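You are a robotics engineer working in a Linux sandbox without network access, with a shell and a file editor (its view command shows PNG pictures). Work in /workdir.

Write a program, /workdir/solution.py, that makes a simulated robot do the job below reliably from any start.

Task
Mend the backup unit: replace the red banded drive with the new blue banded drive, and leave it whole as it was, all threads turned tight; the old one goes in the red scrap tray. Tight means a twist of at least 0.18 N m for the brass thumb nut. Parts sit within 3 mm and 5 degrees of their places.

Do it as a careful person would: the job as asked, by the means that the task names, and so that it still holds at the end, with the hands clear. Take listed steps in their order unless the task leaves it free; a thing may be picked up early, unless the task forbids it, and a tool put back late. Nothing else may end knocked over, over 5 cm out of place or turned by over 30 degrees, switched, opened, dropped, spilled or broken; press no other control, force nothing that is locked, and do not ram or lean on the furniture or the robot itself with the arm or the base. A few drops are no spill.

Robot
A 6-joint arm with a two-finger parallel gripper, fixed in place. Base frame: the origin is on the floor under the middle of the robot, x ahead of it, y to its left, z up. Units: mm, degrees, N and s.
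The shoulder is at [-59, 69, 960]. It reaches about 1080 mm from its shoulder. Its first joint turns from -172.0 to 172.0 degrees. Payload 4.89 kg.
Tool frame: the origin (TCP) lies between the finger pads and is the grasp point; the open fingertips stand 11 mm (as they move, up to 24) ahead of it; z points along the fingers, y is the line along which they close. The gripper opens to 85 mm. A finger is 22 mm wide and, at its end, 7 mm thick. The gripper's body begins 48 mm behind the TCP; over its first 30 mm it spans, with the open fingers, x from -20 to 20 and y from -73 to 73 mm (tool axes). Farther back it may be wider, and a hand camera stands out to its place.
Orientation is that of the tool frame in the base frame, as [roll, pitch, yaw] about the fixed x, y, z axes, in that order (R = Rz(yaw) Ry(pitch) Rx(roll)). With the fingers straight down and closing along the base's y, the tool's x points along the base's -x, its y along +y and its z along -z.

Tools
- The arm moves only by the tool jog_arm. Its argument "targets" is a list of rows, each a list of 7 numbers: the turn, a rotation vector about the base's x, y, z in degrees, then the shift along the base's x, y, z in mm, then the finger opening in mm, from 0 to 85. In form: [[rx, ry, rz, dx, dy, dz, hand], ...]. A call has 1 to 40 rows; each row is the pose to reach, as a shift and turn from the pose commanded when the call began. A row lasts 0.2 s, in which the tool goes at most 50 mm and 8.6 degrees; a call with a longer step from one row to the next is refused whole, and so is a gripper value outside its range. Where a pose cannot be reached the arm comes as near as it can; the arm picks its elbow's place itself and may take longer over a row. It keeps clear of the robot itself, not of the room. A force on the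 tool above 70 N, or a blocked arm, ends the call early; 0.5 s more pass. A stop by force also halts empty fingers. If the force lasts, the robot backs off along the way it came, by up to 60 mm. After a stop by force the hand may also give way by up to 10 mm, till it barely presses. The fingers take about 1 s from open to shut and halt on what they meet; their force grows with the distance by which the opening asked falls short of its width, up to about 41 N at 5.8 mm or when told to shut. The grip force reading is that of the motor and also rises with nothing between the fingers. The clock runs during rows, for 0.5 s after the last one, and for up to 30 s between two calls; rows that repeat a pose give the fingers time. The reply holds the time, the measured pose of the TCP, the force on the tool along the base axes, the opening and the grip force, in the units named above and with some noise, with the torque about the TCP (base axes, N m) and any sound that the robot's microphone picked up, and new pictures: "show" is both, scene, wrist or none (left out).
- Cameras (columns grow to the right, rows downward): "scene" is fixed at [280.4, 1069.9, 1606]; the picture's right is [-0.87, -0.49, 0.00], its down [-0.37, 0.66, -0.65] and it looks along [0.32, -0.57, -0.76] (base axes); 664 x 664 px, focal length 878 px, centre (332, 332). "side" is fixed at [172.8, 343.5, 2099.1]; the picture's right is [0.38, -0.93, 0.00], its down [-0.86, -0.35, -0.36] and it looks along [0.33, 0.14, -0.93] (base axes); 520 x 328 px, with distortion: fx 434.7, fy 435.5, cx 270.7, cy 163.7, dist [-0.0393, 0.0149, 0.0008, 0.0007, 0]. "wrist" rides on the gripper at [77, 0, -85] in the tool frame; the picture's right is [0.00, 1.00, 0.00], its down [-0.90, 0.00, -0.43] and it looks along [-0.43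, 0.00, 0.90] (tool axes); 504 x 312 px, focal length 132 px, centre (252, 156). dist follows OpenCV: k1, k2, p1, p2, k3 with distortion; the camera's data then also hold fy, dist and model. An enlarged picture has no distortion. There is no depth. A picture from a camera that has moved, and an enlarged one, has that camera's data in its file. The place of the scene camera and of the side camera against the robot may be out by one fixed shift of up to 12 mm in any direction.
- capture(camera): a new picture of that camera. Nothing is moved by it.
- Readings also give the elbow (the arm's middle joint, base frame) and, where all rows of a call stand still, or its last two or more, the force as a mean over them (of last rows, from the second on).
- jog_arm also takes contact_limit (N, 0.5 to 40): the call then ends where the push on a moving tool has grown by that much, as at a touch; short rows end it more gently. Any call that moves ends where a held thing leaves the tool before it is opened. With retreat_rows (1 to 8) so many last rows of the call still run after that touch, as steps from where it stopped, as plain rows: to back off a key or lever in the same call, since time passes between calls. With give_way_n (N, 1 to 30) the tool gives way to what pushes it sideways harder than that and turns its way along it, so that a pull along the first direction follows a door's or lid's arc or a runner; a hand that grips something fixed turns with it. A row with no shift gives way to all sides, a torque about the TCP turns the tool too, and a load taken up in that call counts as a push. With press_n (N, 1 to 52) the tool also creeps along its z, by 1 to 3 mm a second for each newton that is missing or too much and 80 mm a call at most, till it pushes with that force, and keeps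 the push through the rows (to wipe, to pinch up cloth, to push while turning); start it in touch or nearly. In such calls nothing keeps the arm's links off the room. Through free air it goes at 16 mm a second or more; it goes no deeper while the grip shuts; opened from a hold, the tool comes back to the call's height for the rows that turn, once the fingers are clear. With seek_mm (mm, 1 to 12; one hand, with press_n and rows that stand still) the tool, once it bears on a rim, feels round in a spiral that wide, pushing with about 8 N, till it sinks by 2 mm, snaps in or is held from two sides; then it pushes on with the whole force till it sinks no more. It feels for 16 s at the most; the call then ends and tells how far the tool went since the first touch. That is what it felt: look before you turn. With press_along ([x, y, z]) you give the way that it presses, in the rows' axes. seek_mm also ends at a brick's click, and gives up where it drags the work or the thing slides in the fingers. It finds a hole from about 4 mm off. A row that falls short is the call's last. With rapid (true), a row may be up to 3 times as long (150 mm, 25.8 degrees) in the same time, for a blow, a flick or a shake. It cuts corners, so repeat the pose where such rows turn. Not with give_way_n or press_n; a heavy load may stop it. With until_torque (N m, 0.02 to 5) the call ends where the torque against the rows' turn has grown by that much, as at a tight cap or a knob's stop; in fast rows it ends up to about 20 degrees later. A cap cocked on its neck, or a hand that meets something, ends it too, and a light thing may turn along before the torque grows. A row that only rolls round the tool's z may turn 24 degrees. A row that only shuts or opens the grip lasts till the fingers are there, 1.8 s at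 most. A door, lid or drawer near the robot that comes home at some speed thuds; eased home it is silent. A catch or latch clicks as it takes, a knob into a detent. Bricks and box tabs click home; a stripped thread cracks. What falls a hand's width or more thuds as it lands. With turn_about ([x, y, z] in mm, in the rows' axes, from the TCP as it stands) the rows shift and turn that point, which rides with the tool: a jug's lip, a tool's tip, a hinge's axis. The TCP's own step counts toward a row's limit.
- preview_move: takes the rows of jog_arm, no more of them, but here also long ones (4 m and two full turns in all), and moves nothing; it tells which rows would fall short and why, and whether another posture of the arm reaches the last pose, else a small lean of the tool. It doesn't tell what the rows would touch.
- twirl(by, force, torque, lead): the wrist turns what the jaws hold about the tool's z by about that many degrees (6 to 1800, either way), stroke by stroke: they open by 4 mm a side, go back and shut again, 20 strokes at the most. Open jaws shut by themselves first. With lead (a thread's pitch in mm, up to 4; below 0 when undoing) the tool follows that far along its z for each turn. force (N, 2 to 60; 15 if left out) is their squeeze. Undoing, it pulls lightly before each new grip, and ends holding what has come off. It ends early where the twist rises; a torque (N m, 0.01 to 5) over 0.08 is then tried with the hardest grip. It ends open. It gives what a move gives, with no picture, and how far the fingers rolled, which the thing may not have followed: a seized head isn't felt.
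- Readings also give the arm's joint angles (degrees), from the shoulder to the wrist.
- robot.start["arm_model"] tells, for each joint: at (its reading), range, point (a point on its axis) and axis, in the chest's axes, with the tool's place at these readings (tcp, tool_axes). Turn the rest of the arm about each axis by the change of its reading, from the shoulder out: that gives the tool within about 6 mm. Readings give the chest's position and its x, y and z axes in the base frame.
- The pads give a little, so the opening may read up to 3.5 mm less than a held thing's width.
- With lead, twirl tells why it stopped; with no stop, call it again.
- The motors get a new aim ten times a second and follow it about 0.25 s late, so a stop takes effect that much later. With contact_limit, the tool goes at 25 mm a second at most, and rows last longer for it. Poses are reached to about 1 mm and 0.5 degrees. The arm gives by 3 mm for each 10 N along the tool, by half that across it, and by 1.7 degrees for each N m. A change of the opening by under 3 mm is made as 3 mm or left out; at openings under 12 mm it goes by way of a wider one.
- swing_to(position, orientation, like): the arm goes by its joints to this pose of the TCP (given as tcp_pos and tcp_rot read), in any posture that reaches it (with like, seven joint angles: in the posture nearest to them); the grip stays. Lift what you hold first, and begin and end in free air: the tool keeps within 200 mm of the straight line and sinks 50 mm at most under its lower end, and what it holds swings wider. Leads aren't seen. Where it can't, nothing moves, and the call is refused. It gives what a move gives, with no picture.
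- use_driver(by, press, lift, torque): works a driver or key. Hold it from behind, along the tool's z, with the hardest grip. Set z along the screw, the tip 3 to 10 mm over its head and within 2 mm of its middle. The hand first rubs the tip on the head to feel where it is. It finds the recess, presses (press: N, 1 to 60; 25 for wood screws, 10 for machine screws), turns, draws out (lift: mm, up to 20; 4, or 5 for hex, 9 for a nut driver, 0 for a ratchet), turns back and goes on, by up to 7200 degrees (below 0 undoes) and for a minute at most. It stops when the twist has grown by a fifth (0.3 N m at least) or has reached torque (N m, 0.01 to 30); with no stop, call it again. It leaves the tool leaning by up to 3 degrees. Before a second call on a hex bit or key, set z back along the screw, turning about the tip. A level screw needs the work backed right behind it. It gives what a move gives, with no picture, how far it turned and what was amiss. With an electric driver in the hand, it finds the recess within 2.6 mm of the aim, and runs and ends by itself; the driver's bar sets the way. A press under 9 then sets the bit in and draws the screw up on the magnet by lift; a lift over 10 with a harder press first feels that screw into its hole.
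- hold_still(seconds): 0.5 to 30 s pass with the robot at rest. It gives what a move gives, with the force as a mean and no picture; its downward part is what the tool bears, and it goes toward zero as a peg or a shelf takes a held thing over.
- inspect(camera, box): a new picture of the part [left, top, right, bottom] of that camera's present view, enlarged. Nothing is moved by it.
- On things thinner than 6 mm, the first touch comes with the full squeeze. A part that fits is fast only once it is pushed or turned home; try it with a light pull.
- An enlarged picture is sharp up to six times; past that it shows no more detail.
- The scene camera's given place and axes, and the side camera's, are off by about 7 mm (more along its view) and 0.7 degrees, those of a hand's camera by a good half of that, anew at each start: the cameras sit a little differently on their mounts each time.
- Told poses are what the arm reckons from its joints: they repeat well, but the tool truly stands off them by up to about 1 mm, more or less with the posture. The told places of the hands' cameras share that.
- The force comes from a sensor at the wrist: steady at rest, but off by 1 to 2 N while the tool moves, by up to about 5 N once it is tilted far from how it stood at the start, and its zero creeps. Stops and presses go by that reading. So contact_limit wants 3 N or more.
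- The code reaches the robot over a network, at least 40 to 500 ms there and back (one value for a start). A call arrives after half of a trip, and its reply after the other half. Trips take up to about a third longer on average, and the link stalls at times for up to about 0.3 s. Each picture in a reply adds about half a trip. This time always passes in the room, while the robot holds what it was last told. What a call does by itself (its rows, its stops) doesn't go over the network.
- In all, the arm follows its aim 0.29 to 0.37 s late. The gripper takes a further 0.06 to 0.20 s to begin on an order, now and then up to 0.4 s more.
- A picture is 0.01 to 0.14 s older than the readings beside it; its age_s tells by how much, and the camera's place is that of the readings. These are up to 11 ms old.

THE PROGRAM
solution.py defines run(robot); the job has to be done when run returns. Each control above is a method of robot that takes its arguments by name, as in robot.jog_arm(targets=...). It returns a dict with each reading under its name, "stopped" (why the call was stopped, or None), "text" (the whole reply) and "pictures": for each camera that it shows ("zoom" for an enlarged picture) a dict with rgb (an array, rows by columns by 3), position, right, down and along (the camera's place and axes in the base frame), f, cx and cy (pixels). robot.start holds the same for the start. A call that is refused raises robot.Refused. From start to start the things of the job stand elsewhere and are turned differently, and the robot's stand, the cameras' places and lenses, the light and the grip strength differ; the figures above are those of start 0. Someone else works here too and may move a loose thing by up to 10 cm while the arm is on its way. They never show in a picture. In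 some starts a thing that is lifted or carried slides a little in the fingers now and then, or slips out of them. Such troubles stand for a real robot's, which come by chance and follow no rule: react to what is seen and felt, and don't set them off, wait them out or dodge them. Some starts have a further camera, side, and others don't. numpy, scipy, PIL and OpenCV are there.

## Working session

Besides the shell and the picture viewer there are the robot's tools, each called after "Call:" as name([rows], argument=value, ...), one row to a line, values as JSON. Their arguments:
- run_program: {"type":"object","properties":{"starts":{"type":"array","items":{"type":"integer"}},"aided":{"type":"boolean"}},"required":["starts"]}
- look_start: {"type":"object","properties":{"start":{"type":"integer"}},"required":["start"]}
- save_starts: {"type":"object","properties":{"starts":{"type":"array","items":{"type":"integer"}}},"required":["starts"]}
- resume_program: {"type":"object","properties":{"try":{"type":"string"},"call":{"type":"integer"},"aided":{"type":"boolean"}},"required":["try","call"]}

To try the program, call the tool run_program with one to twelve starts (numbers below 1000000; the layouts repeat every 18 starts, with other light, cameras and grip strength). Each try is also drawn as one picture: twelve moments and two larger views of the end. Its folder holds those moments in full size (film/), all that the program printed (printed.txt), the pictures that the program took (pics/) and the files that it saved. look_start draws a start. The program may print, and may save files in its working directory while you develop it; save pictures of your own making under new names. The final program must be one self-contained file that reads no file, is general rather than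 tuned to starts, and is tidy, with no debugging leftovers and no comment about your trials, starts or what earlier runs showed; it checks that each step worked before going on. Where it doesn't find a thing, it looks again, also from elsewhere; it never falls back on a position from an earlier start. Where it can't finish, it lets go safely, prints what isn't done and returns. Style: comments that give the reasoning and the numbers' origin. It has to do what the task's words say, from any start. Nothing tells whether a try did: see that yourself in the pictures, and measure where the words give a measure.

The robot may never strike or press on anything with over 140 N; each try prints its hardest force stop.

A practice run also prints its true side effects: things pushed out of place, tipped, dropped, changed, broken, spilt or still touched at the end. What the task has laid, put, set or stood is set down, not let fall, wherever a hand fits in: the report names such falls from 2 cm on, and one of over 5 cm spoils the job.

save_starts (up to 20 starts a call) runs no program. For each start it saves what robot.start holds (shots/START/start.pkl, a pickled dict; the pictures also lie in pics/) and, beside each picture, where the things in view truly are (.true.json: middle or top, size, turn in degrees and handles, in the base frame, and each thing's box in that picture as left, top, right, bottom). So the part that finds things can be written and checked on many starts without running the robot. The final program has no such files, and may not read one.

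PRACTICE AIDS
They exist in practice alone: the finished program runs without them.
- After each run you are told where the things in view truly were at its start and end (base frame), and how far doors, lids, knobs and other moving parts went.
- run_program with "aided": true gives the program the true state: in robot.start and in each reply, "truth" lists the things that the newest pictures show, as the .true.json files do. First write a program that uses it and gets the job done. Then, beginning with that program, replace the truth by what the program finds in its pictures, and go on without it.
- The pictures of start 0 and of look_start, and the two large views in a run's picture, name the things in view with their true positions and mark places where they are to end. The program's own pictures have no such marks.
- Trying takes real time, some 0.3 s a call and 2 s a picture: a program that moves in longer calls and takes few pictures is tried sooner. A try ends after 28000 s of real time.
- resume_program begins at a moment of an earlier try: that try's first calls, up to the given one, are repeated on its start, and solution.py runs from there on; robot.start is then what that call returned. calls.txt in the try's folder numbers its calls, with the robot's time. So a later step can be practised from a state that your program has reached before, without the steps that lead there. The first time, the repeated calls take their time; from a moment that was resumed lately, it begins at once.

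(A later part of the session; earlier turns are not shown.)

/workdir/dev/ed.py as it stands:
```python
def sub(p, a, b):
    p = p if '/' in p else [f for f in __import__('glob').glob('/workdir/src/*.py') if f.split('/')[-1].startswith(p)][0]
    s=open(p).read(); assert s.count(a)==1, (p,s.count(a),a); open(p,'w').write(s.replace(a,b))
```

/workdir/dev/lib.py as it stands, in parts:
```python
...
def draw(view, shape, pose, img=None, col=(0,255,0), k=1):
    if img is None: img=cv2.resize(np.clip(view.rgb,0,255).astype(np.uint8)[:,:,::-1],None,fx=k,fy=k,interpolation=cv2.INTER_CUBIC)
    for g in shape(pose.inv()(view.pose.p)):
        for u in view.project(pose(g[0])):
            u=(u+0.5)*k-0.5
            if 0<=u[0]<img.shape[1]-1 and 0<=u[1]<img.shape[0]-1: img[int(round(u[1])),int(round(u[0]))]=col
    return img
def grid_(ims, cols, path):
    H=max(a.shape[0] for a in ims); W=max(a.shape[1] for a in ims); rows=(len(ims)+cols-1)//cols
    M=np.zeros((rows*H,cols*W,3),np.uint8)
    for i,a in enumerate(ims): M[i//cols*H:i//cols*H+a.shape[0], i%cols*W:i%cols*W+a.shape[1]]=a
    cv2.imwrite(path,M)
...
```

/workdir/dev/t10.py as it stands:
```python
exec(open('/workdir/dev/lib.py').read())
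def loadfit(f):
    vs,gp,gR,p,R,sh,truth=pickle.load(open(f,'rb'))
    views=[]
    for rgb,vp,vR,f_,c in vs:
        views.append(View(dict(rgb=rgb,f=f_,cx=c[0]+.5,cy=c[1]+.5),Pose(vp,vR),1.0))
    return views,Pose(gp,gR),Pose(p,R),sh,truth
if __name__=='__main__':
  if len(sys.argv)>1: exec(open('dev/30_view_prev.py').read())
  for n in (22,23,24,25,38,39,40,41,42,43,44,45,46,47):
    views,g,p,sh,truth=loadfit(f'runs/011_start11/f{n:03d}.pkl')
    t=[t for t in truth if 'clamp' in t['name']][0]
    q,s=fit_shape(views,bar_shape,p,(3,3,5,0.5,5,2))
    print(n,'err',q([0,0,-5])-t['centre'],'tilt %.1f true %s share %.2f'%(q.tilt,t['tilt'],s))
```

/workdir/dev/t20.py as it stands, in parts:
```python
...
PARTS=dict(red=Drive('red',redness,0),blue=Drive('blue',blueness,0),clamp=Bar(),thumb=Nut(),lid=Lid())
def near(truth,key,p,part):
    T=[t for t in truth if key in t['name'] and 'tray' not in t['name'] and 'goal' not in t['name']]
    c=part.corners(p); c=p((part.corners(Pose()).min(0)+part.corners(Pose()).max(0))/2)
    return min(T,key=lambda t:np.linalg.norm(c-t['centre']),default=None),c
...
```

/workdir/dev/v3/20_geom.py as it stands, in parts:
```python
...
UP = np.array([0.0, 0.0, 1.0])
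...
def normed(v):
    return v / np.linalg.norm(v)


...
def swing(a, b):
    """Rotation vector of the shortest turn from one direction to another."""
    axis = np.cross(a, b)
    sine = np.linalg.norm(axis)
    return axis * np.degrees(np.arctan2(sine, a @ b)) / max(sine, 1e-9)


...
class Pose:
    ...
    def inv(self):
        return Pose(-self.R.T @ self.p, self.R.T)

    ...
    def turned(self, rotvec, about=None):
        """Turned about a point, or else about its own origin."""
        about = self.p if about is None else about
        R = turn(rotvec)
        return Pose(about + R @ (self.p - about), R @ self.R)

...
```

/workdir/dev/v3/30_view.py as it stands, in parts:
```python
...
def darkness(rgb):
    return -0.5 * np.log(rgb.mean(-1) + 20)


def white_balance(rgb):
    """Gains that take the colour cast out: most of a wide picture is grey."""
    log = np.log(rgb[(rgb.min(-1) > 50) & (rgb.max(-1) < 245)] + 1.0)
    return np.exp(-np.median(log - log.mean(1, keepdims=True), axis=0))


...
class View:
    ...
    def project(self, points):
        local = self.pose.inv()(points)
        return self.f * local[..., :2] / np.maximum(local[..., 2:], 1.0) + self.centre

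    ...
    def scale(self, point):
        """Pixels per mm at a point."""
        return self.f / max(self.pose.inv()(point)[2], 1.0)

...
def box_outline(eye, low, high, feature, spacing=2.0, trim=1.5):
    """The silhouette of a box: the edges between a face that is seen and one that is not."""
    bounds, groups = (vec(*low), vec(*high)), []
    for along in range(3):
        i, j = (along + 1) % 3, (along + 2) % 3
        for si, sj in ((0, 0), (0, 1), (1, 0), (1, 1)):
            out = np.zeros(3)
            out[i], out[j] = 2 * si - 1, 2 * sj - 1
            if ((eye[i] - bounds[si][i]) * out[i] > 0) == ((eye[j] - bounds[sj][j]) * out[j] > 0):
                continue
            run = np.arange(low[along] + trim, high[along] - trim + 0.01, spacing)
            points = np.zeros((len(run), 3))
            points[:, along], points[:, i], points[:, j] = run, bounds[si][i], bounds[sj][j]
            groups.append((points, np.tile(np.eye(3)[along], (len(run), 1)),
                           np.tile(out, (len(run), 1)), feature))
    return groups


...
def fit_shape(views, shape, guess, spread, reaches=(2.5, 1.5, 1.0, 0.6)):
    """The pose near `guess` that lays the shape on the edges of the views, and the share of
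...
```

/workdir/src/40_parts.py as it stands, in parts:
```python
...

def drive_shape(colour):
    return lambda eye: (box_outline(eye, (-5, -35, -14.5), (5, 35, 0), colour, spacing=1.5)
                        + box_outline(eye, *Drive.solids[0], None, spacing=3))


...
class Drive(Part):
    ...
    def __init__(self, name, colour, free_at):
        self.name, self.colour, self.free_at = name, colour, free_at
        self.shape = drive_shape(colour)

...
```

```bash
cd /workdir && cat src/80_job.py; cat dev/t20.py; cat dev/drophook.py
```

```text
# ---------------------------------------------------------------- the job

class Job(Bench):
    """The steps of the repair. Each of them may be begun again after a mishap."""

    fallen_in = 0   # how often the old drive was found in the tray without being laid there

    def survey(self):
        """Finds the unit, calibrates the hand camera on it, and looks over the bench."""
        arm, eyes = self.arm, self.eyes
        heights = arm.base[2] + vec(-200, 50)  # a bench that this arm can work on
        if not any(self.check_unit(rough, heights) for rough in self.rough_units(heights)):
            self.unit = None
            raise Mishap("the backup unit is not to be found")
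        view, tool = eyes.wide(), arm.pose
        self.calibrate()
        view.pose = tool * eyes.mount
        self.mat, self.tray.pose = bare_mat(view, self.unit), self.spot_tray(view)
        self.lid.pose, self.bar.pose = (self.unit.shifted(z * UP) for z in (LID_TOP, BAR_TOP))
        for nut, stud in zip(self.nuts, (STUD, -STUD)):
            nut.pose, nut.threaded = self.unit * Pose([stud, 0, 0]), True
        for drive, slot in zip(self.fitted, SLOTS):
            drive.pose = self.unit * Pose([slot, 0, DRIVE_TOP])
        # The front of the unit is kept open. The lid would be in the hand's way there and
        # goes to the side that is nearer to the robot. The drives share a spot in the lane.
        near = np.sign(self.unit.inv()(arm.base)[0])
        for part, x, y in ((self.lid, 275 * near, 215), (self.nuts[0], 132, 205), (self.nuts[1], -132, 205),
                           (self.bar, 0, 255), (self.old, 0, 150)):
            self.claim_spot(part, self.unit([x, y, MAT]))
        self.spots[self.new] = self.spots[self.old]
        # The spare stands upright, so its band is as high over the board as the drive is long.
        plan = Plan(view, self.unit.shifted((BOARD + 95) * UP), 450, 2.0)
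        bands = [blob[0] for blob in plan.blobs(self.new.mask(plan.rgb), 300) if 55 < blob[1] < 90]
        if bands:
            self.stand = self.new.last = level(bands[0].p + 5 * UP, self.unit.yaw)

    def rough_units(self, heights):
        """Where the unit may be: from the first pictures, then from a sweep of the hand camera."""
        arm = self.arm
        views = [View(picture, told_camera(picture), white_balance(picture["rgb"]))
                 for picture in self.robot.start["pictures"].values()]
        found = list(filter(None, (spot_unit(view, heights) for view in views)))
        yield from sorted(found, key=lambda unit: -sum(np.linalg.norm(unit.p - other.p) < 60 for other in found))
        start = heading(vec(*self.robot.start["tcp_pos"]) - arm.base)
        for way in start + vec(0, -35, -70, -35, 0, 35, 70):
            tool = Pose(arm.base + 520 * bearing(way) + 200 * UP, hand(way + 180))
            arm.travel(tool, tool.p[2])
            yield from filter(None, [spot_unit(self.eyes.wide(), heights)])

    def check_unit(self, frame, heights):
        """Looks at what may be the unit from two places where the fingers do not hide its nuts.
        A drawing of the unit would seem to shift between them."""
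        self.set_unit(frame)
        for offset in ((-60, 40, 0), (0, 120, 0)):
            before = self.unit
            tool = Pose(np.append(before(offset)[:2], heights[1] + 70), hand(before.yaw + 90))
            self.arm.travel(self.arm.within_reach(tool), tool.p[2])
            frame = spot_unit(self.eyes.look(before.p, 130), heights)
            if not frame:
                return False
            self.set_unit(frame)
        return np.linalg.norm((frame.p - before.p)[:2]) < 18

    def set_unit(self, frame):
        self.unit = level(frame.p, frame.yaw + 180 * (frame.R[:, 1] @ (self.arm.base - frame.p) < 0))

    def calibrate(self):
        """Looks at both nuts from all four sides, which shows how the camera sits across the
        tool, and twice leaning, which shows how it sits along it."""
        arm, along, seen = self.arm, self.unit.yaw, []
        for side, lean in ((90, 0), (90, -20), (180, 0), (270, 0), (0, 0), (0, 30)):
            tool = Pose(self.unit.p + 58 * UP, hand(along + side, lean))
            if not arm.reaches(tool):
                continue
            arm.go(tool)
            for stud in (STUD, -STUD):
                guess = self.unit * Pose([stud, 0, 0])
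                view = self.eyes.look(guess.p, 30)
                bore, share = spot_nut(view, guess, 15)
                if share >= 0.7:
                    seen.append((arm.pose, stud, view, view.project(bore), 0.5 if lean else 1))
            if len(seen) >= 2:
                self.unit, miss = self.eyes.calibrate(seen, self.unit)
        if len(seen) < 8 or miss > 1.5:
            raise Mishap("the views of the nuts do not agree")

    def spot_tray(self, view):
        """The scrap tray's rim, or None."""
        plan = Plan(view, self.unit.shifted((BOARD + 26) * UP), 450, 2.0)
        for frame, length, width, _ in plan.blobs(redness(plan.rgb) > 0.3, 8000):
            if 125 < length < 180 and 100 < width < 150:
                guesses = [frame.turned(yaw * UP) for yaw in (0, -4, 4, -8, 8)]
                return search_shape([view], tray_shape, guesses, around(16, 4), (5, 5, 0, 0, 0, 4), 3)[0]
        return None

    # Taking the unit apart.

    def wrench(self, nut, stud):
        """Brings the open hand over a stud, ready to turn the nut on it."""
        wrench = Wrench(self.arm, nut, self.unit([stud, 0, 0]))
        self.arm.opening = NUT_OPENING
        self.travel(wrench.hover)
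        return wrench

    def nut_height(self, nut, stud):
        """How high the nut's top is seen to stand on a stud."""
        shifts = grid((-1, 0, 1), (-1, 0, 1), np.arange(-5, 7.1, 1.0))
        pose = self.eyes.confirm(nut, self.unit * Pose([stud, 0, 3]), (0.4, 0.4, 4, 0, 0, 0), shifts)
        if not pose or pose.p[2] > self.z(THREAD + 3.5):
            nut.pose, nut.last, nut.threaded = None, self.unit * Pose([stud, 0, 0]), False
            raise Mishap("the thumb nut is not on its stud")
        nut.pose, nut.threaded = pose, True
        return np.clip(pose.p[2] - self.z(0), 0, THREAD)

    def remove_nut(self, nut, stud):
        if nut.threaded or np.linalg.norm(self.locate(nut).p - self.unit([stud, 0, 3])) < 8:
            wrench = self.wrench(nut, stud)
            wrench.enter(self.nut_height(nut, stud) + 1)
            grip = wrench.undo()
            nut.threaded = False
            self.lift(nut, grip)
        else:
            self.take(nut, [])
        self.park()

    def remove(self, part):
        self.take(part, [])
        self.park()

    def find_old_drive(self):
        """Sees which slot holds the red band."""
        self.look_down(self.unit.p, 50, side=0)
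        view = self.eyes.look([drive.pose.p for drive in self.fitted], 45)
        band = grid((-2, 0, 2), range(-28, 29, 4), (0,))
        reds = [np.median(redness(view.colours(view.project(drive.pose(band))))) for drive in self.fitted]
        if max(reds) < 0.2:
            raise Mishap("no red banded drive is seen in the unit")
        faulty = self.fitted[np.argmax(reds)]
        self.slot = self.old.pose = faulty.pose
        self.parts.remove(faulty)

    def look_at_tray(self):
        """Finds the tray anew, and returns a view of it."""
        places = self.unit(grid((-220, 220), (0, 150), (0,)))
        for place in ([self.tray.pose.p] if self.tray.pose else []) + list(places):
            self.look_down(place, 110)
            view = self.eyes.look(np.append(place[:2], self.z(BOARD)), 130)
            self.tray.pose = self.spot_tray(view)
            if self.tray.pose:
                return view
        raise Mishap("the scrap tray is not to be found")

    def drive_in_tray(self):
        """True if the old drive's grey body, 85 by 70 mm, is seen on the tray's red floor."""
        view, drive = self.look_at_tray(), self.old
        plan = Plan(view, self.tray.pose.shifted(-12 * UP), 72, 1.0)
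        grey = redness(plan.rgb) < 0.2
        grey[:15], grey[-15:] = False, False   # the tray is 2 x 15 mm less wide than long
        for body, length, width, _ in plan.blobs(grey, 4000):
            if 75 < length < 110 and 62 < width < 80:
                guesses = [drive.slanted(body.p - 7 * bearing(way) - 10 * UP, [way])[0][0]
                           for way in body.yaw + vec(0, 180)]
                drive.pose = search_shape([view], drive.shape, guesses, around(4, 2), (3, 3, 0, 0, 0, 3))[0]
                return True
        return False

    def scrap_old_drive(self):
        """A drive that has fallen into the tray is laid down anew, if the hand can get at it."""
        self.fallen_in += self.drive_in_tray()
        if self.fallen_in > 4:
            print("The old drive fell into the tray and is left as it lies.")
            return
        goals = self.old.slanted(self.tray.pose([0, 0, -22]), self.tray.pose.yaw + vec(0, 180))
        self.fetch(self.old, goals)
        self.set_down(goals)
        if not self.drive_in_tray():
            raise Mishap("the old drive does not lie in the tray")

    # Putting it together.

    def fit_new_drive(self):
        """A leaning hand would meet the other drives, so it may let go short of the connector."""
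        drive, place = self.new, self.slot
        goals = [goal for short in range(0, 41, 5) for goal in drive.goals(place.shifted(short * UP), short / 2)]
        self.fetch(drive, goals)
        self.arm.heard, drive.free_at = "", self.old.free_at
        target = self.seat(goals, BASE_TOP + 100)
        self.release(Pose(place.p, target.R))
        if not self.press_home(target.p[2] - place.p[2]):
            drive.pose = drive.twins(drive.pose)[1]   # the next attempt turns it round
            raise Mishap("the new drive did not snap home")

    def press_home(self, short):
        """Pushes on the new drive with the shut fingertips until it is heard to snap. Each
        1.5 mm add about 5 N, and 30 N is the most that such a connector needs."""
        arm = self.arm
        for lean in (0, -15, -30):
            tool = poke(self.new.pose.p, hand(self.unit.yaw + 90, lean))
            above = tool.shifted((short + 15) * UP)
            if arm.reaches(above):
                break
        arm.opening = 0
        self.travel(above)
        rest = arm.force[2]
        arm.feel(tool.shifted(-3 * UP), 5, step=2.5)
        sent = arm.pose
        for _ in range(20):
            if "snap" in arm.heard or arm.force[2] - rest > 32:
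                break
            arm.follow([sent.shifted(-1.5 * UP)] * 3, origin=sent)
            sent = sent.shifted(-1.5 * UP)
        arm.follow(line(sent, above, 20), origin=sent)
        return "snap" in arm.heard

    def refit(self, part, top, thickness):
        """Puts the bar or the lid back over the studs, and checks that it lies right down."""
        goals = part.goals(self.unit.shifted(top * UP))
        self.fetch(part, goals)
        target = self.seat(goals, STUD_TIP + thickness)
        self.release(None)
        pose = self.eyes.confirm(part, target, (1, 1, 4, 2, 2, 1), grid((0,), (0,), range(-2, 20, 2)))
        if not pose or abs(pose.p[2] - target.p[2]) > 3.5 or (target.inv() * pose).tilt > 3.5:
            raise Mishap(f"the {part.name} does not lie in its place")
        part.pose = target

    def refit_nut(self, nut, stud):
        """Sets a nut on its stud and runs it down until it bears."""
        if nut.threaded:   # it stuck on the way down
            self.remove_nut(nut, stud)
        goals = nut.goals(self.unit * Pose([stud, 0, THREAD]))
        self.fetch(nut, goals)
        self.release(self.seat(goals, STUD_TIP + 20))
        wrench = self.wrench(nut, stud)
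        height = self.nut_height(nut, stud)
        for _ in range(3):
            wrench.enter(height + 1)
            wrench.run_down()
            wrench.leave()
            height = self.nut_height(nut, stud)
            if height < 2.5:
                return
        raise Mishap("the thumb nut does not go down")

    def tighten(self, nut, stud):
        wrench = self.wrench(nut, stud)
        wrench.enter(1.0)
        wrench.tighten()
        wrench.leave()

    # Order and recovery.

    def steps(self):
        first, second = zip(self.nuts, (STUD, -STUD))
        return [("find the unit", self.survey),
                ("take off the first nut", self.remove_nut, *first),
                ("take off the second nut", self.remove_nut, *second),
                ("take off the lid", self.remove, self.lid),
                ("take off the clamp bar", self.remove, self.bar),
                ("find the old drive", self.find_old_drive),
                ("lay the old drive in the tray", self.scrap_old_drive),
                ("put in the new drive", self.fit_new_drive),
                ("put back the clamp bar", self.refit, self.bar, BAR_TOP, 10),
                ("put back the lid", self.refit, self.lid, LID_TOP, 3),
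                ("put back the first nut", self.refit_nut, *first),
                ("put back the second nut", self.refit_nut, *second),
                ("tighten the second nut", self.tighten, *second),
                ("tighten the first nut", self.tighten, *first)]

    def clear_hand(self, height=45):
        """Sets down what is still held, and takes the open hand up."""
        arm = self.arm
        if arm.load:
            self.park()
        if arm.width > 3:
            arm.grip(min(arm.width + 14, 85))
        if self.unit:
            arm.rise_to(self.z(height))

    def attempt(self, step, *arguments):
        trouble = None
        for _ in range(10):
            try:
                if trouble:
                    self.clear_hand()
                return step(*arguments)
            except (Mishap, self.robot.Refused) as mishap:
                print(f"Trying again: {mishap}.")
                trouble = mishap
        raise Unfinished(trouble)

    def withdraw(self):
        """Ends with the hand clear. A part that cannot be parked is lowered where it is."""
        try:
            self.attempt(self.clear_hand, 120)
        except Unfinished:
            if self.arm.load:
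                self.arm.feel(self.arm.pose.shifted((self.z(MAT) - self.arm.pose.p[2]) * UP), 5)
                self.release(None)


def run(robot):
    job = Job(robot)
    steps = job.steps()
    for done, (_, *step) in enumerate(steps):
        try:
            job.attempt(*step)
        except Exception as reason:   # whatever it is, the hand has still to let go safely
            print(f"Stopped: {reason}. Not done: {'; '.join(step[0] for step in steps[done:])}.")
            break
    else:
        print("The drive is replaced, the unit is closed and both nuts are tight.")
    try:
        job.withdraw()
    except (Mishap, robot.Refused) as reason:
        print(f"The hand may not be clear: {reason}.")
# collect drive in-hand fits and idents with truth
exec(open('/workdir/dev/t10.py').read().split("if __name__")[0])
import re
def cases(runs):
    H,I=[],[]
    for f in sorted(glob.glob('runs/0*/log.txt')):
        if f[5:8] not in runs: continue
        L=open(f).read().split('\n'); part=None
        for i,l in enumerate(L):
            m=re.match(r'> (examine|lift) (\w+)',l)
            if m: part=m[2]
            m=re.match(r'\s+(fit|ident)(\d+) share',l)
            if m and i+1<len(L):
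                p=f[:-7]+'f%03d.pkl'%int(m[2])
                if '< in_hand' in L[i+1]: H.append((p,part))
                if m[1]=='ident' and '< examine [' in L[i+1]: I.append((p,part))
    return H,I
PARTS=dict(red=Drive('red',redness,0),blue=Drive('blue',blueness,0),clamp=Bar(),thumb=Nut(),lid=Lid())
def near(truth,key,p,part):
    T=[t for t in truth if key in t['name'] and 'tray' not in t['name'] and 'goal' not in t['name']]
    c=part.corners(p); c=p((part.corners(Pose()).min(0)+part.corners(Pose()).max(0))/2)
    return min(T,key=lambda t:np.linalg.norm(c-t['centre']),default=None),c
def hand_test(item):
    f,key=item; part=PARTS[key]; views,g,p,sh,truth=loadfit(f)
    T=[t for t in truth if key in t['name'] and 'drive' in t['name'] and 'goal' not in t['name']]
    if not T: return None
    t=max(T,key=lambda t:t['centre'][2]); out=[]
    for off in (0,-6,6):
        pose=g.turned((0,off,0),np.zeros(3))
        guesses=[pose.turned((0,s,0),np.zeros(3)) for s in sorted(range(-16,17,2),key=abs)]
        q,s=search_shape(views,part.shape,guesses,grid(np.arange(-7.5,7.6,1.5),(0,),np.arange(-12,4,1.5)),part.play)
        out.append((abs(q.tilt-t['tilt']),s))
    return f,key,t['tilt'],abs(p.inv()(views[0].pose.p)[0]),out
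def ident_test(item):
    f,key=item; part=PARTS[key]; views,g,p,sh,truth=loadfit(f)
    t,c=near(truth,key,p,part)
    if not t or np.linalg.norm(c-t['centre'])>25: return None
    q,s=identify(views,part,g); _,c=near(truth,key,q,part)
    e=lambda x:abs(x.tilt-t['tilt']) if key!='clamp' else abs(abs(wrap(x.tilt,180))-abs(wrap(t['tilt'],180)))
    return f,key,t['tilt'],e(p),e(q),np.linalg.norm(c-t['centre']),sh,s
if __name__=='__main__':
    from multiprocessing import Pool
    H,I=cases(sys.argv[2].split(','))
    with Pool(2) as P:
        if sys.argv[1]=='hand':
            R=[r for r in P.map(hand_test,[h for h in H if h[1] in('red','blue')][::int(sys.argv[3])]) if r]
            E=np.array([[o[0] for o in r[4]] for r in R]); S=np.array([r[4][0][1] for r in R]); print(len(R),'mean',E.mean(0),'>2deg',(E>2).sum(0),'share',np.percentile(S,[0,10,50]))
            for r in R:
                if max(o[0] for o in r[4])>2: print(r[0][5:],r[1],r[2],'eye %.0f'%r[3],np.array(r[4]).T.round(2).tolist())
        else:
            R=[r for r in P.map(ident_test,[h for h in I if h[1] in sys.argv[3].split(',')]) if r]
            A=np.array([r[3:] for r in R]); print(len(R),'mean',A.mean(0),'>2deg',(A[:,:2]>2).sum(0),'min share',A[:,3:].min(0))
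            for r in R:
                if r[4]>2 or r[5]>3 or r[7]<0.7: print(r[0][5:],r[1],r[2],np.array(r[3:]))

def drop_run(robot):
    rng = np.random.default_rng(int(abs(sum(robot.start['tcp_pos']) * 10 + robot.start['pictures']['wrist']['rgb'].sum())) + SEED)
    lift, follow, st = Job.lift, Arm.follow, dict(left=None, drops={})
    LENGTH = dict(thumb=340, lid=450, clamp=400, red=450, blue=400)
    def lift_(self, part, grip):
        key = part.name.split()[0]; step = _S.get('step'); n = st['drops'].get(step, 0)
        st['left'] = rng.uniform(5, LENGTH[key]) if n == 0 and rng.random() < CHANCE.get(key, 0) else None
        lift(self, part, grip)
    def follow_(self, path, origin=None, **o):
        if st['left'] is None or not self.load or origin is not None: return follow(self, path, origin, **o)
        run = np.cumsum([np.linalg.norm(a.p - b.p) for a, b in zip([self.pose] + path, path)])
        if run[-1] < st['left']:
            p0 = self.pose.p; r = follow(self, path, origin, **o)
            st['left'] -= run[-1] if r else np.linalg.norm(self.pose.p - p0); return r
        n = int(np.argmax(run >= st['left'])); st['left'] = None
        if n > 1 and not follow(self, path[:n - 1], None, **o): return False
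        step = _S.get('step'); st['drops'][step] = 1
        rest = (path + path[-1:] * 3)[max(n - 1, 0):n + 2]
        if o: rest = [self.pose] * 2
        rows = [[*turn_vector(p.R @ self.pose.R.T), *(p.p - self.pose.p), self.hold.width + 12] for p in rest]
        at = _S['job'].unit.inv() * rest[1] * self.hold.held
        log('DROP', self.load.name, 'at', at.p, 'low %.0f' % self.load.corners(at)[:, 2].min())
        self.note(self.robot.jog_arm(targets=[[float(v) for v in r] for r in rows]))
        self.note(self.robot.hold_still(seconds=1))
        follow(self, [self.pose])
        log('DROP MISSED'); return False
    attempt = Job.attempt
    def attempt_(self, step, *a):
        _S['step'] = (step.__name__, *map(id, a)); return attempt(self, step, *a)
    Job.lift, Arm.follow, Job.attempt = lift_, follow_, attempt_
    _run(robot)
DEV_RUN = drop_run
```

```bash
cd /workdir && cat dev/t10.py | head -40; cat dev/lib.py | head -70; time python3 dev/t20.py ident 020,023 blue,red,clamp
```

```text
exec(open('/workdir/dev/lib.py').read())
def loadfit(f):
    vs,gp,gR,p,R,sh,truth=pickle.load(open(f,'rb'))
    views=[]
    for rgb,vp,vR,f_,c in vs:
        views.append(View(dict(rgb=rgb,f=f_,cx=c[0]+.5,cy=c[1]+.5),Pose(vp,vR),1.0))
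    return views,Pose(gp,gR),Pose(p,R),sh,truth
if __name__=='__main__':
  if len(sys.argv)>1: exec(open('dev/30_view_prev.py').read())
  for n in (22,23,24,25,38,39,40,41,42,43,44,45,46,47):
    views,g,p,sh,truth=loadfit(f'runs/011_start11/f{n:03d}.pkl')
    t=[t for t in truth if 'clamp' in t['name']][0]
    q,s=fit_shape(views,bar_shape,p,(3,3,5,0.5,5,2))
    print(n,'err',q([0,0,-5])-t['centre'],'tilt %.1f true %s share %.2f'%(q.tilt,t['tilt'],s))
import glob, pickle, json, sys
for f in sorted(glob.glob('/workdir/src/*.py')): exec(compile(open(f).read(), f, 'exec'))
np.set_printoptions(precision=2,suppress=True,linewidth=200)
def draw(view, shape, pose, img=None, col=(0,255,0), k=1):
    if img is None: img=cv2.resize(np.clip(view.rgb,0,255).astype(np.uint8)[:,:,::-1],None,fx=k,fy=k,interpolation=cv2.INTER_CUBIC)
    for g in shape(pose.inv()(view.pose.p)):
        for u in view.project(pose(g[0])):
            u=(u+0.5)*k-0.5
            if 0<=u[0]<img.shape[1]-1 and 0<=u[1]<img.shape[0]-1: img[int(round(u[1])),int(round(u[0]))]=col
    return img
def grid_(ims, cols, path):
    H=max(a.shape[0] for a in ims); W=max(a.shape[1] for a in ims); rows=(len(ims)+cols-1)//cols
    M=np.zeros((rows*H,cols*W,3),np.uint8)
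    for i,a in enumerate(ims): M[i//cols*H:i//cols*H+a.shape[0], i%cols*W:i%cols*W+a.shape[1]]=a
    cv2.imwrite(path,M)
def loadpic(path):
    d=json.load(open(path[:-4]+'.json')); d={k:(np.array(v) if isinstance(v,list) else v) for k,v in d.items()}
    d['rgb']=cv2.imread(path)[:,:,::-1].copy(); return d
def searchpics(run, z=1088):
    out=[]
    for f in sorted(glob.glob(f'/workdir/runs/{run}/pics/*_zoom.json')):
        d=json.load(open(f))
        if abs(d['position'][2]-z)<6: out.append(f[:-5]+'.png')
    return out
def mkview(f):
    d=loadpic(f); return View(d,told_camera(d),white_balance(d['rgb']))
def bgr(v): return v.rgb.clip(0,255).astype(np.uint8)[:,:,::-1].copy()
105 mean [1.64 1.63 1.62 0.9  0.9 ] >2deg [33 34] min share [0.64 0.64]
020_start18/f045.pkl blue 0 [4.56 4.55 3.95 0.84 0.84]
020_start18/f054.pkl clamp 180 [6.26 6.36 0.9  0.93 0.92]
020_start22/f036.pkl blue 0 [4.98 4.98 3.55 0.9  0.9 ]
020_start24/f038.pkl red 90 [0.   4.04 1.03 0.82 0.86]
020_start24/f046.pkl blue 0 [2.12 2.13 1.82 0.85 0.85]
020_start30/f033.pkl red 90 [4.66 4.65 1.44 0.93 0.93]
020_start34/f034.pkl clamp 0 [4.76 4.75 1.68 1.   1.  ]
020_start34/f052.pkl blue 90 [2.7  2.63 1.41 0.91 0.91]
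023_start0/f028.pkl clamp 0 [2.27 2.29 0.7  1.   1.  ]
023_start0/f030.pkl clamp 0 [3.37 3.4  1.37 1.   1.  ]
023_start0/f047.pkl blue 0 [5.78 5.78 4.29 0.84 0.84]
023_start0/f055.pkl clamp 0 [5.44 5.45 1.23 1.   1.  ]
023_start1/f040.pkl red 89 [4.18 4.21 2.65 0.86 0.86]
023_start1/f042.pkl red 90 [2.8  2.8  2.36 0.95 0.95]
023_start1/f044.pkl red 90 [1.4  2.67 2.76 0.93 0.93]
023_start1/f046.pkl red 90 [3.01 2.98 2.21 0.93 0.93]
023_start1/f048.pkl red 90 [7.02 7.04 1.93 0.88 0.88]
023_start1/f050.pkl red 90 [2.72 2.66 2.16 0.93 0.94]
023_start1/f052.pkl red 90 [1.57 2.76 3.05 0.92 0.91]
023_start1/f054.pkl red 90 [4.11 4.11 1.83 0.91 0.91]
023_start1/f056.pkl red 90 [7.13 7.13 1.77 0.88 0.88]
023_start11/f028.pkl clamp 0 [3.27 3.26 0.22 1.   1.  ]
023_start11/f043.pkl blue 0 [11.05 11.05  9.07  0.88  0.88]
023_start11/f055.pkl blue 90 [4.4  4.41 0.75 0.93 0.93]
023_start12/f027.pkl clamp 0 [4.02 4.   1.03 1.   1.  ]
023_start12/f035.pkl red 0 [5.97 5.97 5.71 0.75 0.76]
023_start12/f041.pkl blue 0 [5.06 5.06 3.56 0.78 0.78]
023_start12/f046.pkl blue 0 [ 0.    0.   13.3   0.64  0.64]
023_start15/f048.pkl blue 0 [5.15 5.05 3.36 0.68 0.68]
023_start15/f057.pkl clamp 0 [5.8  5.8  0.73 1.   1.  ]
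023_start16/f026.pkl clamp 0 [3.   2.29 0.69 1.   1.  ]
023_start16/f035.pkl red 0 [3.2  3.19 2.79 0.83 0.83]
023_start16/f041.pkl blue 0 [5.44 5.41 3.57 0.79 0.79]
023_start3/f033.pkl red 90 [7.66 7.63 1.4  0.9  0.9 ]
023_start3/f035.pkl red 90 [2.55 2.54 1.11 0.93 0.93]
real	4m19.638s
user	8m19.387s
sys	0m0.411s
```

```bash
cd /workdir && cat > dev/t21.py <<'E'
exec(open('/workdir/dev/t20.py').read().split("if __name__")[0])
ims=[]
for f,key in [('023_start0/f055','clamp'),('023_start1/f048','red'),('023_start11/f043','blue')]:
    part=PARTS[key]; views,g,p,sh,truth=loadfit('runs/'+f+'.pkl')
    pose=p
    nearest = max(np.concatenate([pose.R.T, -pose.R.T]), key=lambda axis: axis[2])
    flat = pose.turned(swing(nearest, UP), pose(part.mark))
    flat, fs = fit_shape(views, part.shape, flat, (3, 3, 3, 0, 0, 3))
    t,c=near(truth,key,flat,part)
    print(f,sh,fs,p.tilt,flat.tilt,c-t['centre'],t['tilt'])
    for v in views:
        im=draw(v,part.shape,p,col=(0,0,255)); ims.append(draw(v,part.shape,flat,img=im))
grid_(ims,2,'/tmp/a.png')
E
python3 dev/t21.py
```

```text
Traceback (most recent call last):
  File "/workdir/dev/t21.py", line 1, in <module>
    exec(open('/workdir/dev/t20.py').read().split("if __name__")[0])
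    ~~~~^^^^^^^^^^^^^^^^^^^^^^^^^^^^^^^^^^^^^^^^^^^^^^^^^^^^^^^^^^^^
  File "<string>", line 2
    exec(open('/workdir/dev/t10.py').read().split("
                                                  ^
SyntaxError: unterminated string literal (detected at line 2)
```

View /tmp/a.png

```text
The path /tmp/a.png does not exist. Please provide a valid path.
```

```bash
cd /workdir && sed -i "1s/.*/exec(open('\/workdir\/dev\/t20.py').read().rsplit('if __name__',1)[0])/" dev/t21.py && python3 dev/t21.py
```

```text
023_start0/f055 1.0 0.7359550561797753 5.435824916956735 8.537736462515939e-07 [ 0.75 -0.1   0.31] 0
023_start1/f048 0.8846153846153846 0.8141025641025641 82.977923849083 90.0 [ 1.39  1.13 -1.39] 90
023_start11/f043 0.8760683760683761 0.8076923076923077 11.046674784568788 1.4787793334710982e-06 [ 0.56 -0.29 -2.06] 0
```

View /tmp/a.png

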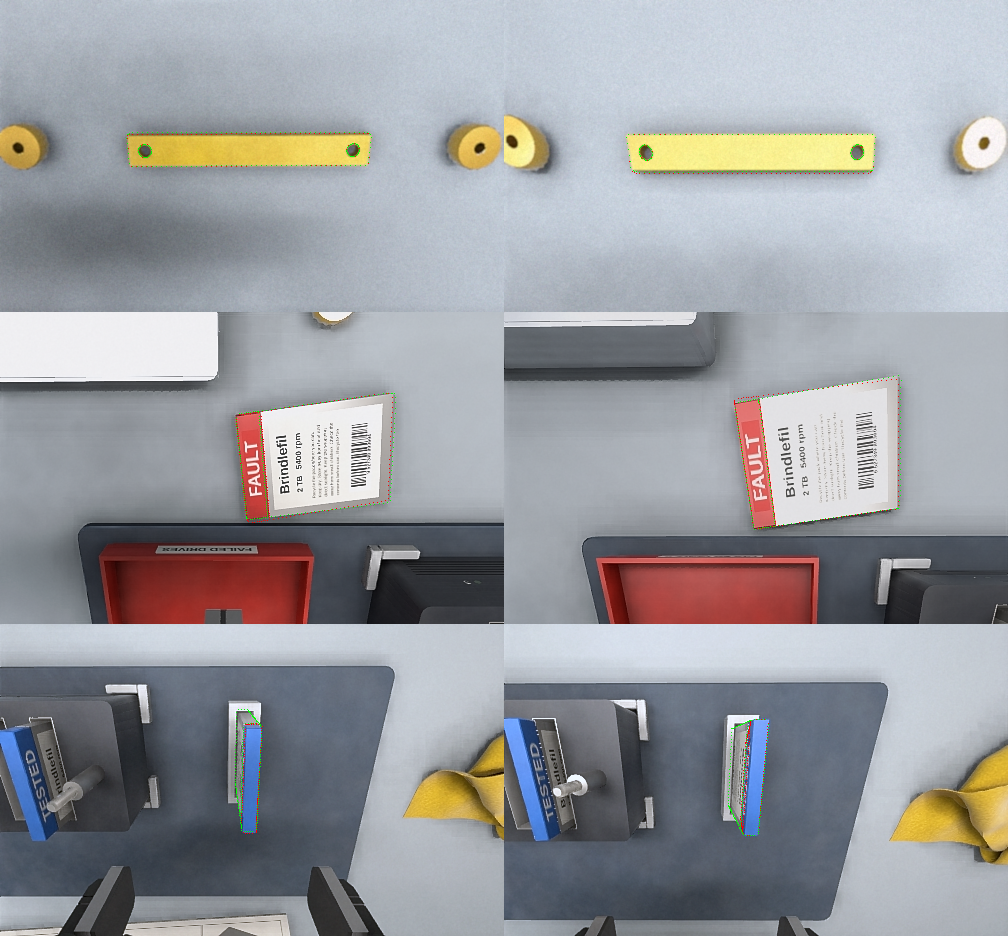

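```bash
cd /workdir && cat dev/ed.py; python3 - <<'E'
import json,glob
f=sorted(glob.glob('shots/0/pics/*true.json')+glob.glob('start0/pics/*true.json'))
d=json.load(open(f[0]))
d=d if isinstance(d,list) else d.get('things',d)
for t in d: print({k:v for k,v in t.items() if k in('name','size','middle','centre','top')})
E
cat > /tmp/e.py <<'E'
exec(open('/workdir/dev/ed.py').read())
sub('30','''def white_balance''','''def brightness(rgb):
    return -darkness(rgb)


def white_balance''')
sub('40','''def drive_shape(colour):
    return lambda eye: (box_outline(eye, (-5, -35, -14.5), (5, 35, 0), colour, spacing=1.5)
                        + box_outline(eye, *Drive.solids[0], None, spacing=3))
''','''def drive_shape(colour, eye):
    """The coloured band, the body, and the white label on the face that is seen."""
    groups = (box_outline(eye, (-5, -35, -15), (5, 35, 0), colour, spacing=1.5)
              + box_outline(eye, *Drive.solids[0], None, spacing=3))
    if abs(normed(eye - (0, 0, -60))[0]) > 0.2:
        face = np.copysign(5, eye[0])
        groups += box_outline(eye, (face, -30.2, -93.4), (face, 30.2, -19.3), brightness, spacing=3)
    return groups
''')
sub('40','self.shape = drive_shape(colour)','self.shape = functools.partial(drive_shape, colour)')
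sub('30','''            groups.append((points, np.tile(np.eye(3)[along], (len(run), 1)),
                           np.tile(out, (len(run), 1)), feature))
    return groups''','''            groups.append((points, np.tile(np.eye(3)[along], (len(run), 1)),
                           np.tile(out, (len(run), 1)), feature))
    return [group for group in groups if len(group[0])]''')
E
python3 /tmp/e.py; python3 dev/t21.py
```

```text
def sub(p, a, b):
    p = p if '/' in p else [f for f in __import__('glob').glob('/workdir/src/*.py') if f.split('/')[-1].startswith(p)][0]
    s=open(p).read(); assert s.count(a)==1, (p,s.count(a),a); open(p,'w').write(s.replace(a,b))
{'name': 'silver unit lid', 'centre': [615.0, 604.0, 859.0], 'size': [160.0, 96.0, 68.0]}
{'name': 'blue banded drive', 'centre': [615.0, 774.0, 800.0], 'size': [10.0, 70.0, 100.0]}
{'name': 'brass thumb nut', 'centre': [615.0, 666.0, 883.0], 'size': [26.0, 26.0, 20.0]}
{'name': 'brass thumb nut', 'centre': [615.0, 542.0, 883.0], 'size': [26.0, 26.0, 20.0]}
{'name': 'red scrap tray', 'top': [615.0, 399.0, 754.0], 'size': [132.0, 104.0]}
023_start0/f055 1.0 0.7359550561797753 5.435824916956735 8.537736462515939e-07 [ 0.75 -0.1   0.31] 0
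023_start1/f048 0.8846153846153846 0.7561728395061729 82.977923849083 90.0 [ 1.38  1.12 -1.58] 90
023_start11/f043 0.8760683760683761 0.809322033898305 11.046674784568788 1.4787793334710982e-06 [ 0.58 -0.27 -2.09] 0
```

View /tmp/a.png

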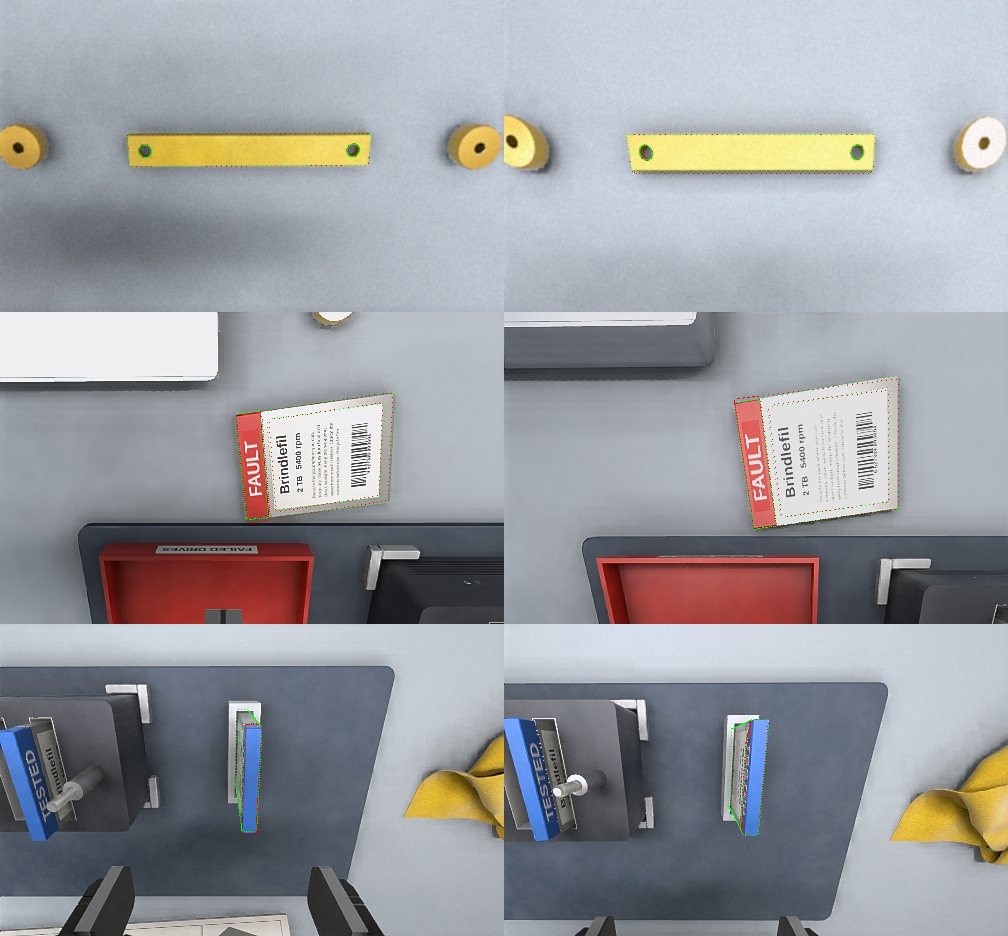

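```bash
cd /workdir && cat > /tmp/e.py <<'E'
exec(open('/workdir/dev/ed.py').read())
sub('40','''    groups = (box_outline(eye, (-5, -35, -15), (5, 35, 0), colour, spacing=1.5)
''','''    above = np.maximum(eye, (-np.inf, -np.inf, -14))   # the body hides the band's underside
    groups = (box_outline(above, (-5, -35, -15), (5, 35, 0), colour, spacing=1.5)
''')
E
python3 /tmp/e.py; python3 dev/t21.py; time python3 dev/t20.py hand 020,023 2
```

```text
023_start0/f055 1.0 0.7359550561797753 5.435824916956735 8.537736462515939e-07 [ 0.75 -0.1   0.31] 0
023_start1/f048 0.8846153846153846 0.7561728395061729 82.977923849083 90.0 [ 1.38  1.12 -1.58] 90
023_start11/f043 0.8760683760683761 0.809322033898305 11.046674784568788 1.4787793334710982e-06 [ 0.58 -0.27 -2.09] 0
36 mean [0.99 0.96 0.93] >2deg [2 2 1] share [0.7  0.75 0.85]
023_start16/f044.pkl blue 0 eye 14 [[3.84, 3.84, 0.69], [0.77, 0.77, 0.76]]
023_start16/f046.pkl blue 10 eye 5 [[7.97, 6.21, 7.97], [0.7, 0.79, 0.7]]
real	0m23.279s
user	0m42.799s
sys	0m0.159s
```

```bash
cd /workdir && cat > dev/t22.py <<'E'
exec(open('/workdir/dev/t20.py').read().rsplit('if __name__',1)[0])
ims=[]
for f,key in [('023_start0/f055','clamp'),('023_start1/f048','red')]:
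    part=PARTS[key]; views,g,p,sh,truth=loadfit('runs/'+f+'.pkl')
    pose=p
    nearest = max(np.concatenate([pose.R.T, -pose.R.T]), key=lambda axis: axis[2])
    flat = pose.turned(swing(nearest, UP), pose(part.mark))
    flat, fs = fit_shape(views, part.shape, flat, (3, 3, 3, 0, 0, 3))
    p, sh = fit_shape(views, part.shape, p, (4,4,4,8,8,8))
    print(sh,fs,p.tilt)
    for v in views:
        q,s=fit_shape([v], part.shape, flat, (3, 3, 3, 0, 0, 3)); t,c=near(truth,key,q,part)
        print(' single',s,c-t['centre'],'eye',flat.inv()(v.pose.p), v.scale(flat.p))
        im=draw(v,part.shape,flat,k=3)
        c=(v.project(flat(part.middle*2))*3).astype(int); ims.append(im[max(c[1]-270,0):c[1]+270,max(c[0]-400,0):c[0]+400])
grid_(ims,2,'/tmp/a.png')
E
python3 dev/t22.py
```

```text
0.8567415730337079 0.7359550561797753 8.924148968841008
 single 0.7359550561797753 [ 1.12 -0.12 -0.53] eye [-13.55  52.09 271.84] 1.679157684665995
 single 1.0 [ 0.45 -0.13 -0.76] eye [ 26.28 -33.26 272.  ] 1.7053317538836623
0.7854938271604939 0.7561728395061729 84.36412913301088
 single 0.9012345679012346 [ 2.07  1.41 -3.7 ] eye [273.99  55.99   4.77] 1.4578896058733142
 single 0.7006172839506173 [ 0.81  0.65 -4.23] eye [273.29 -35.36 -24.33] 1.5075843138061737
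```

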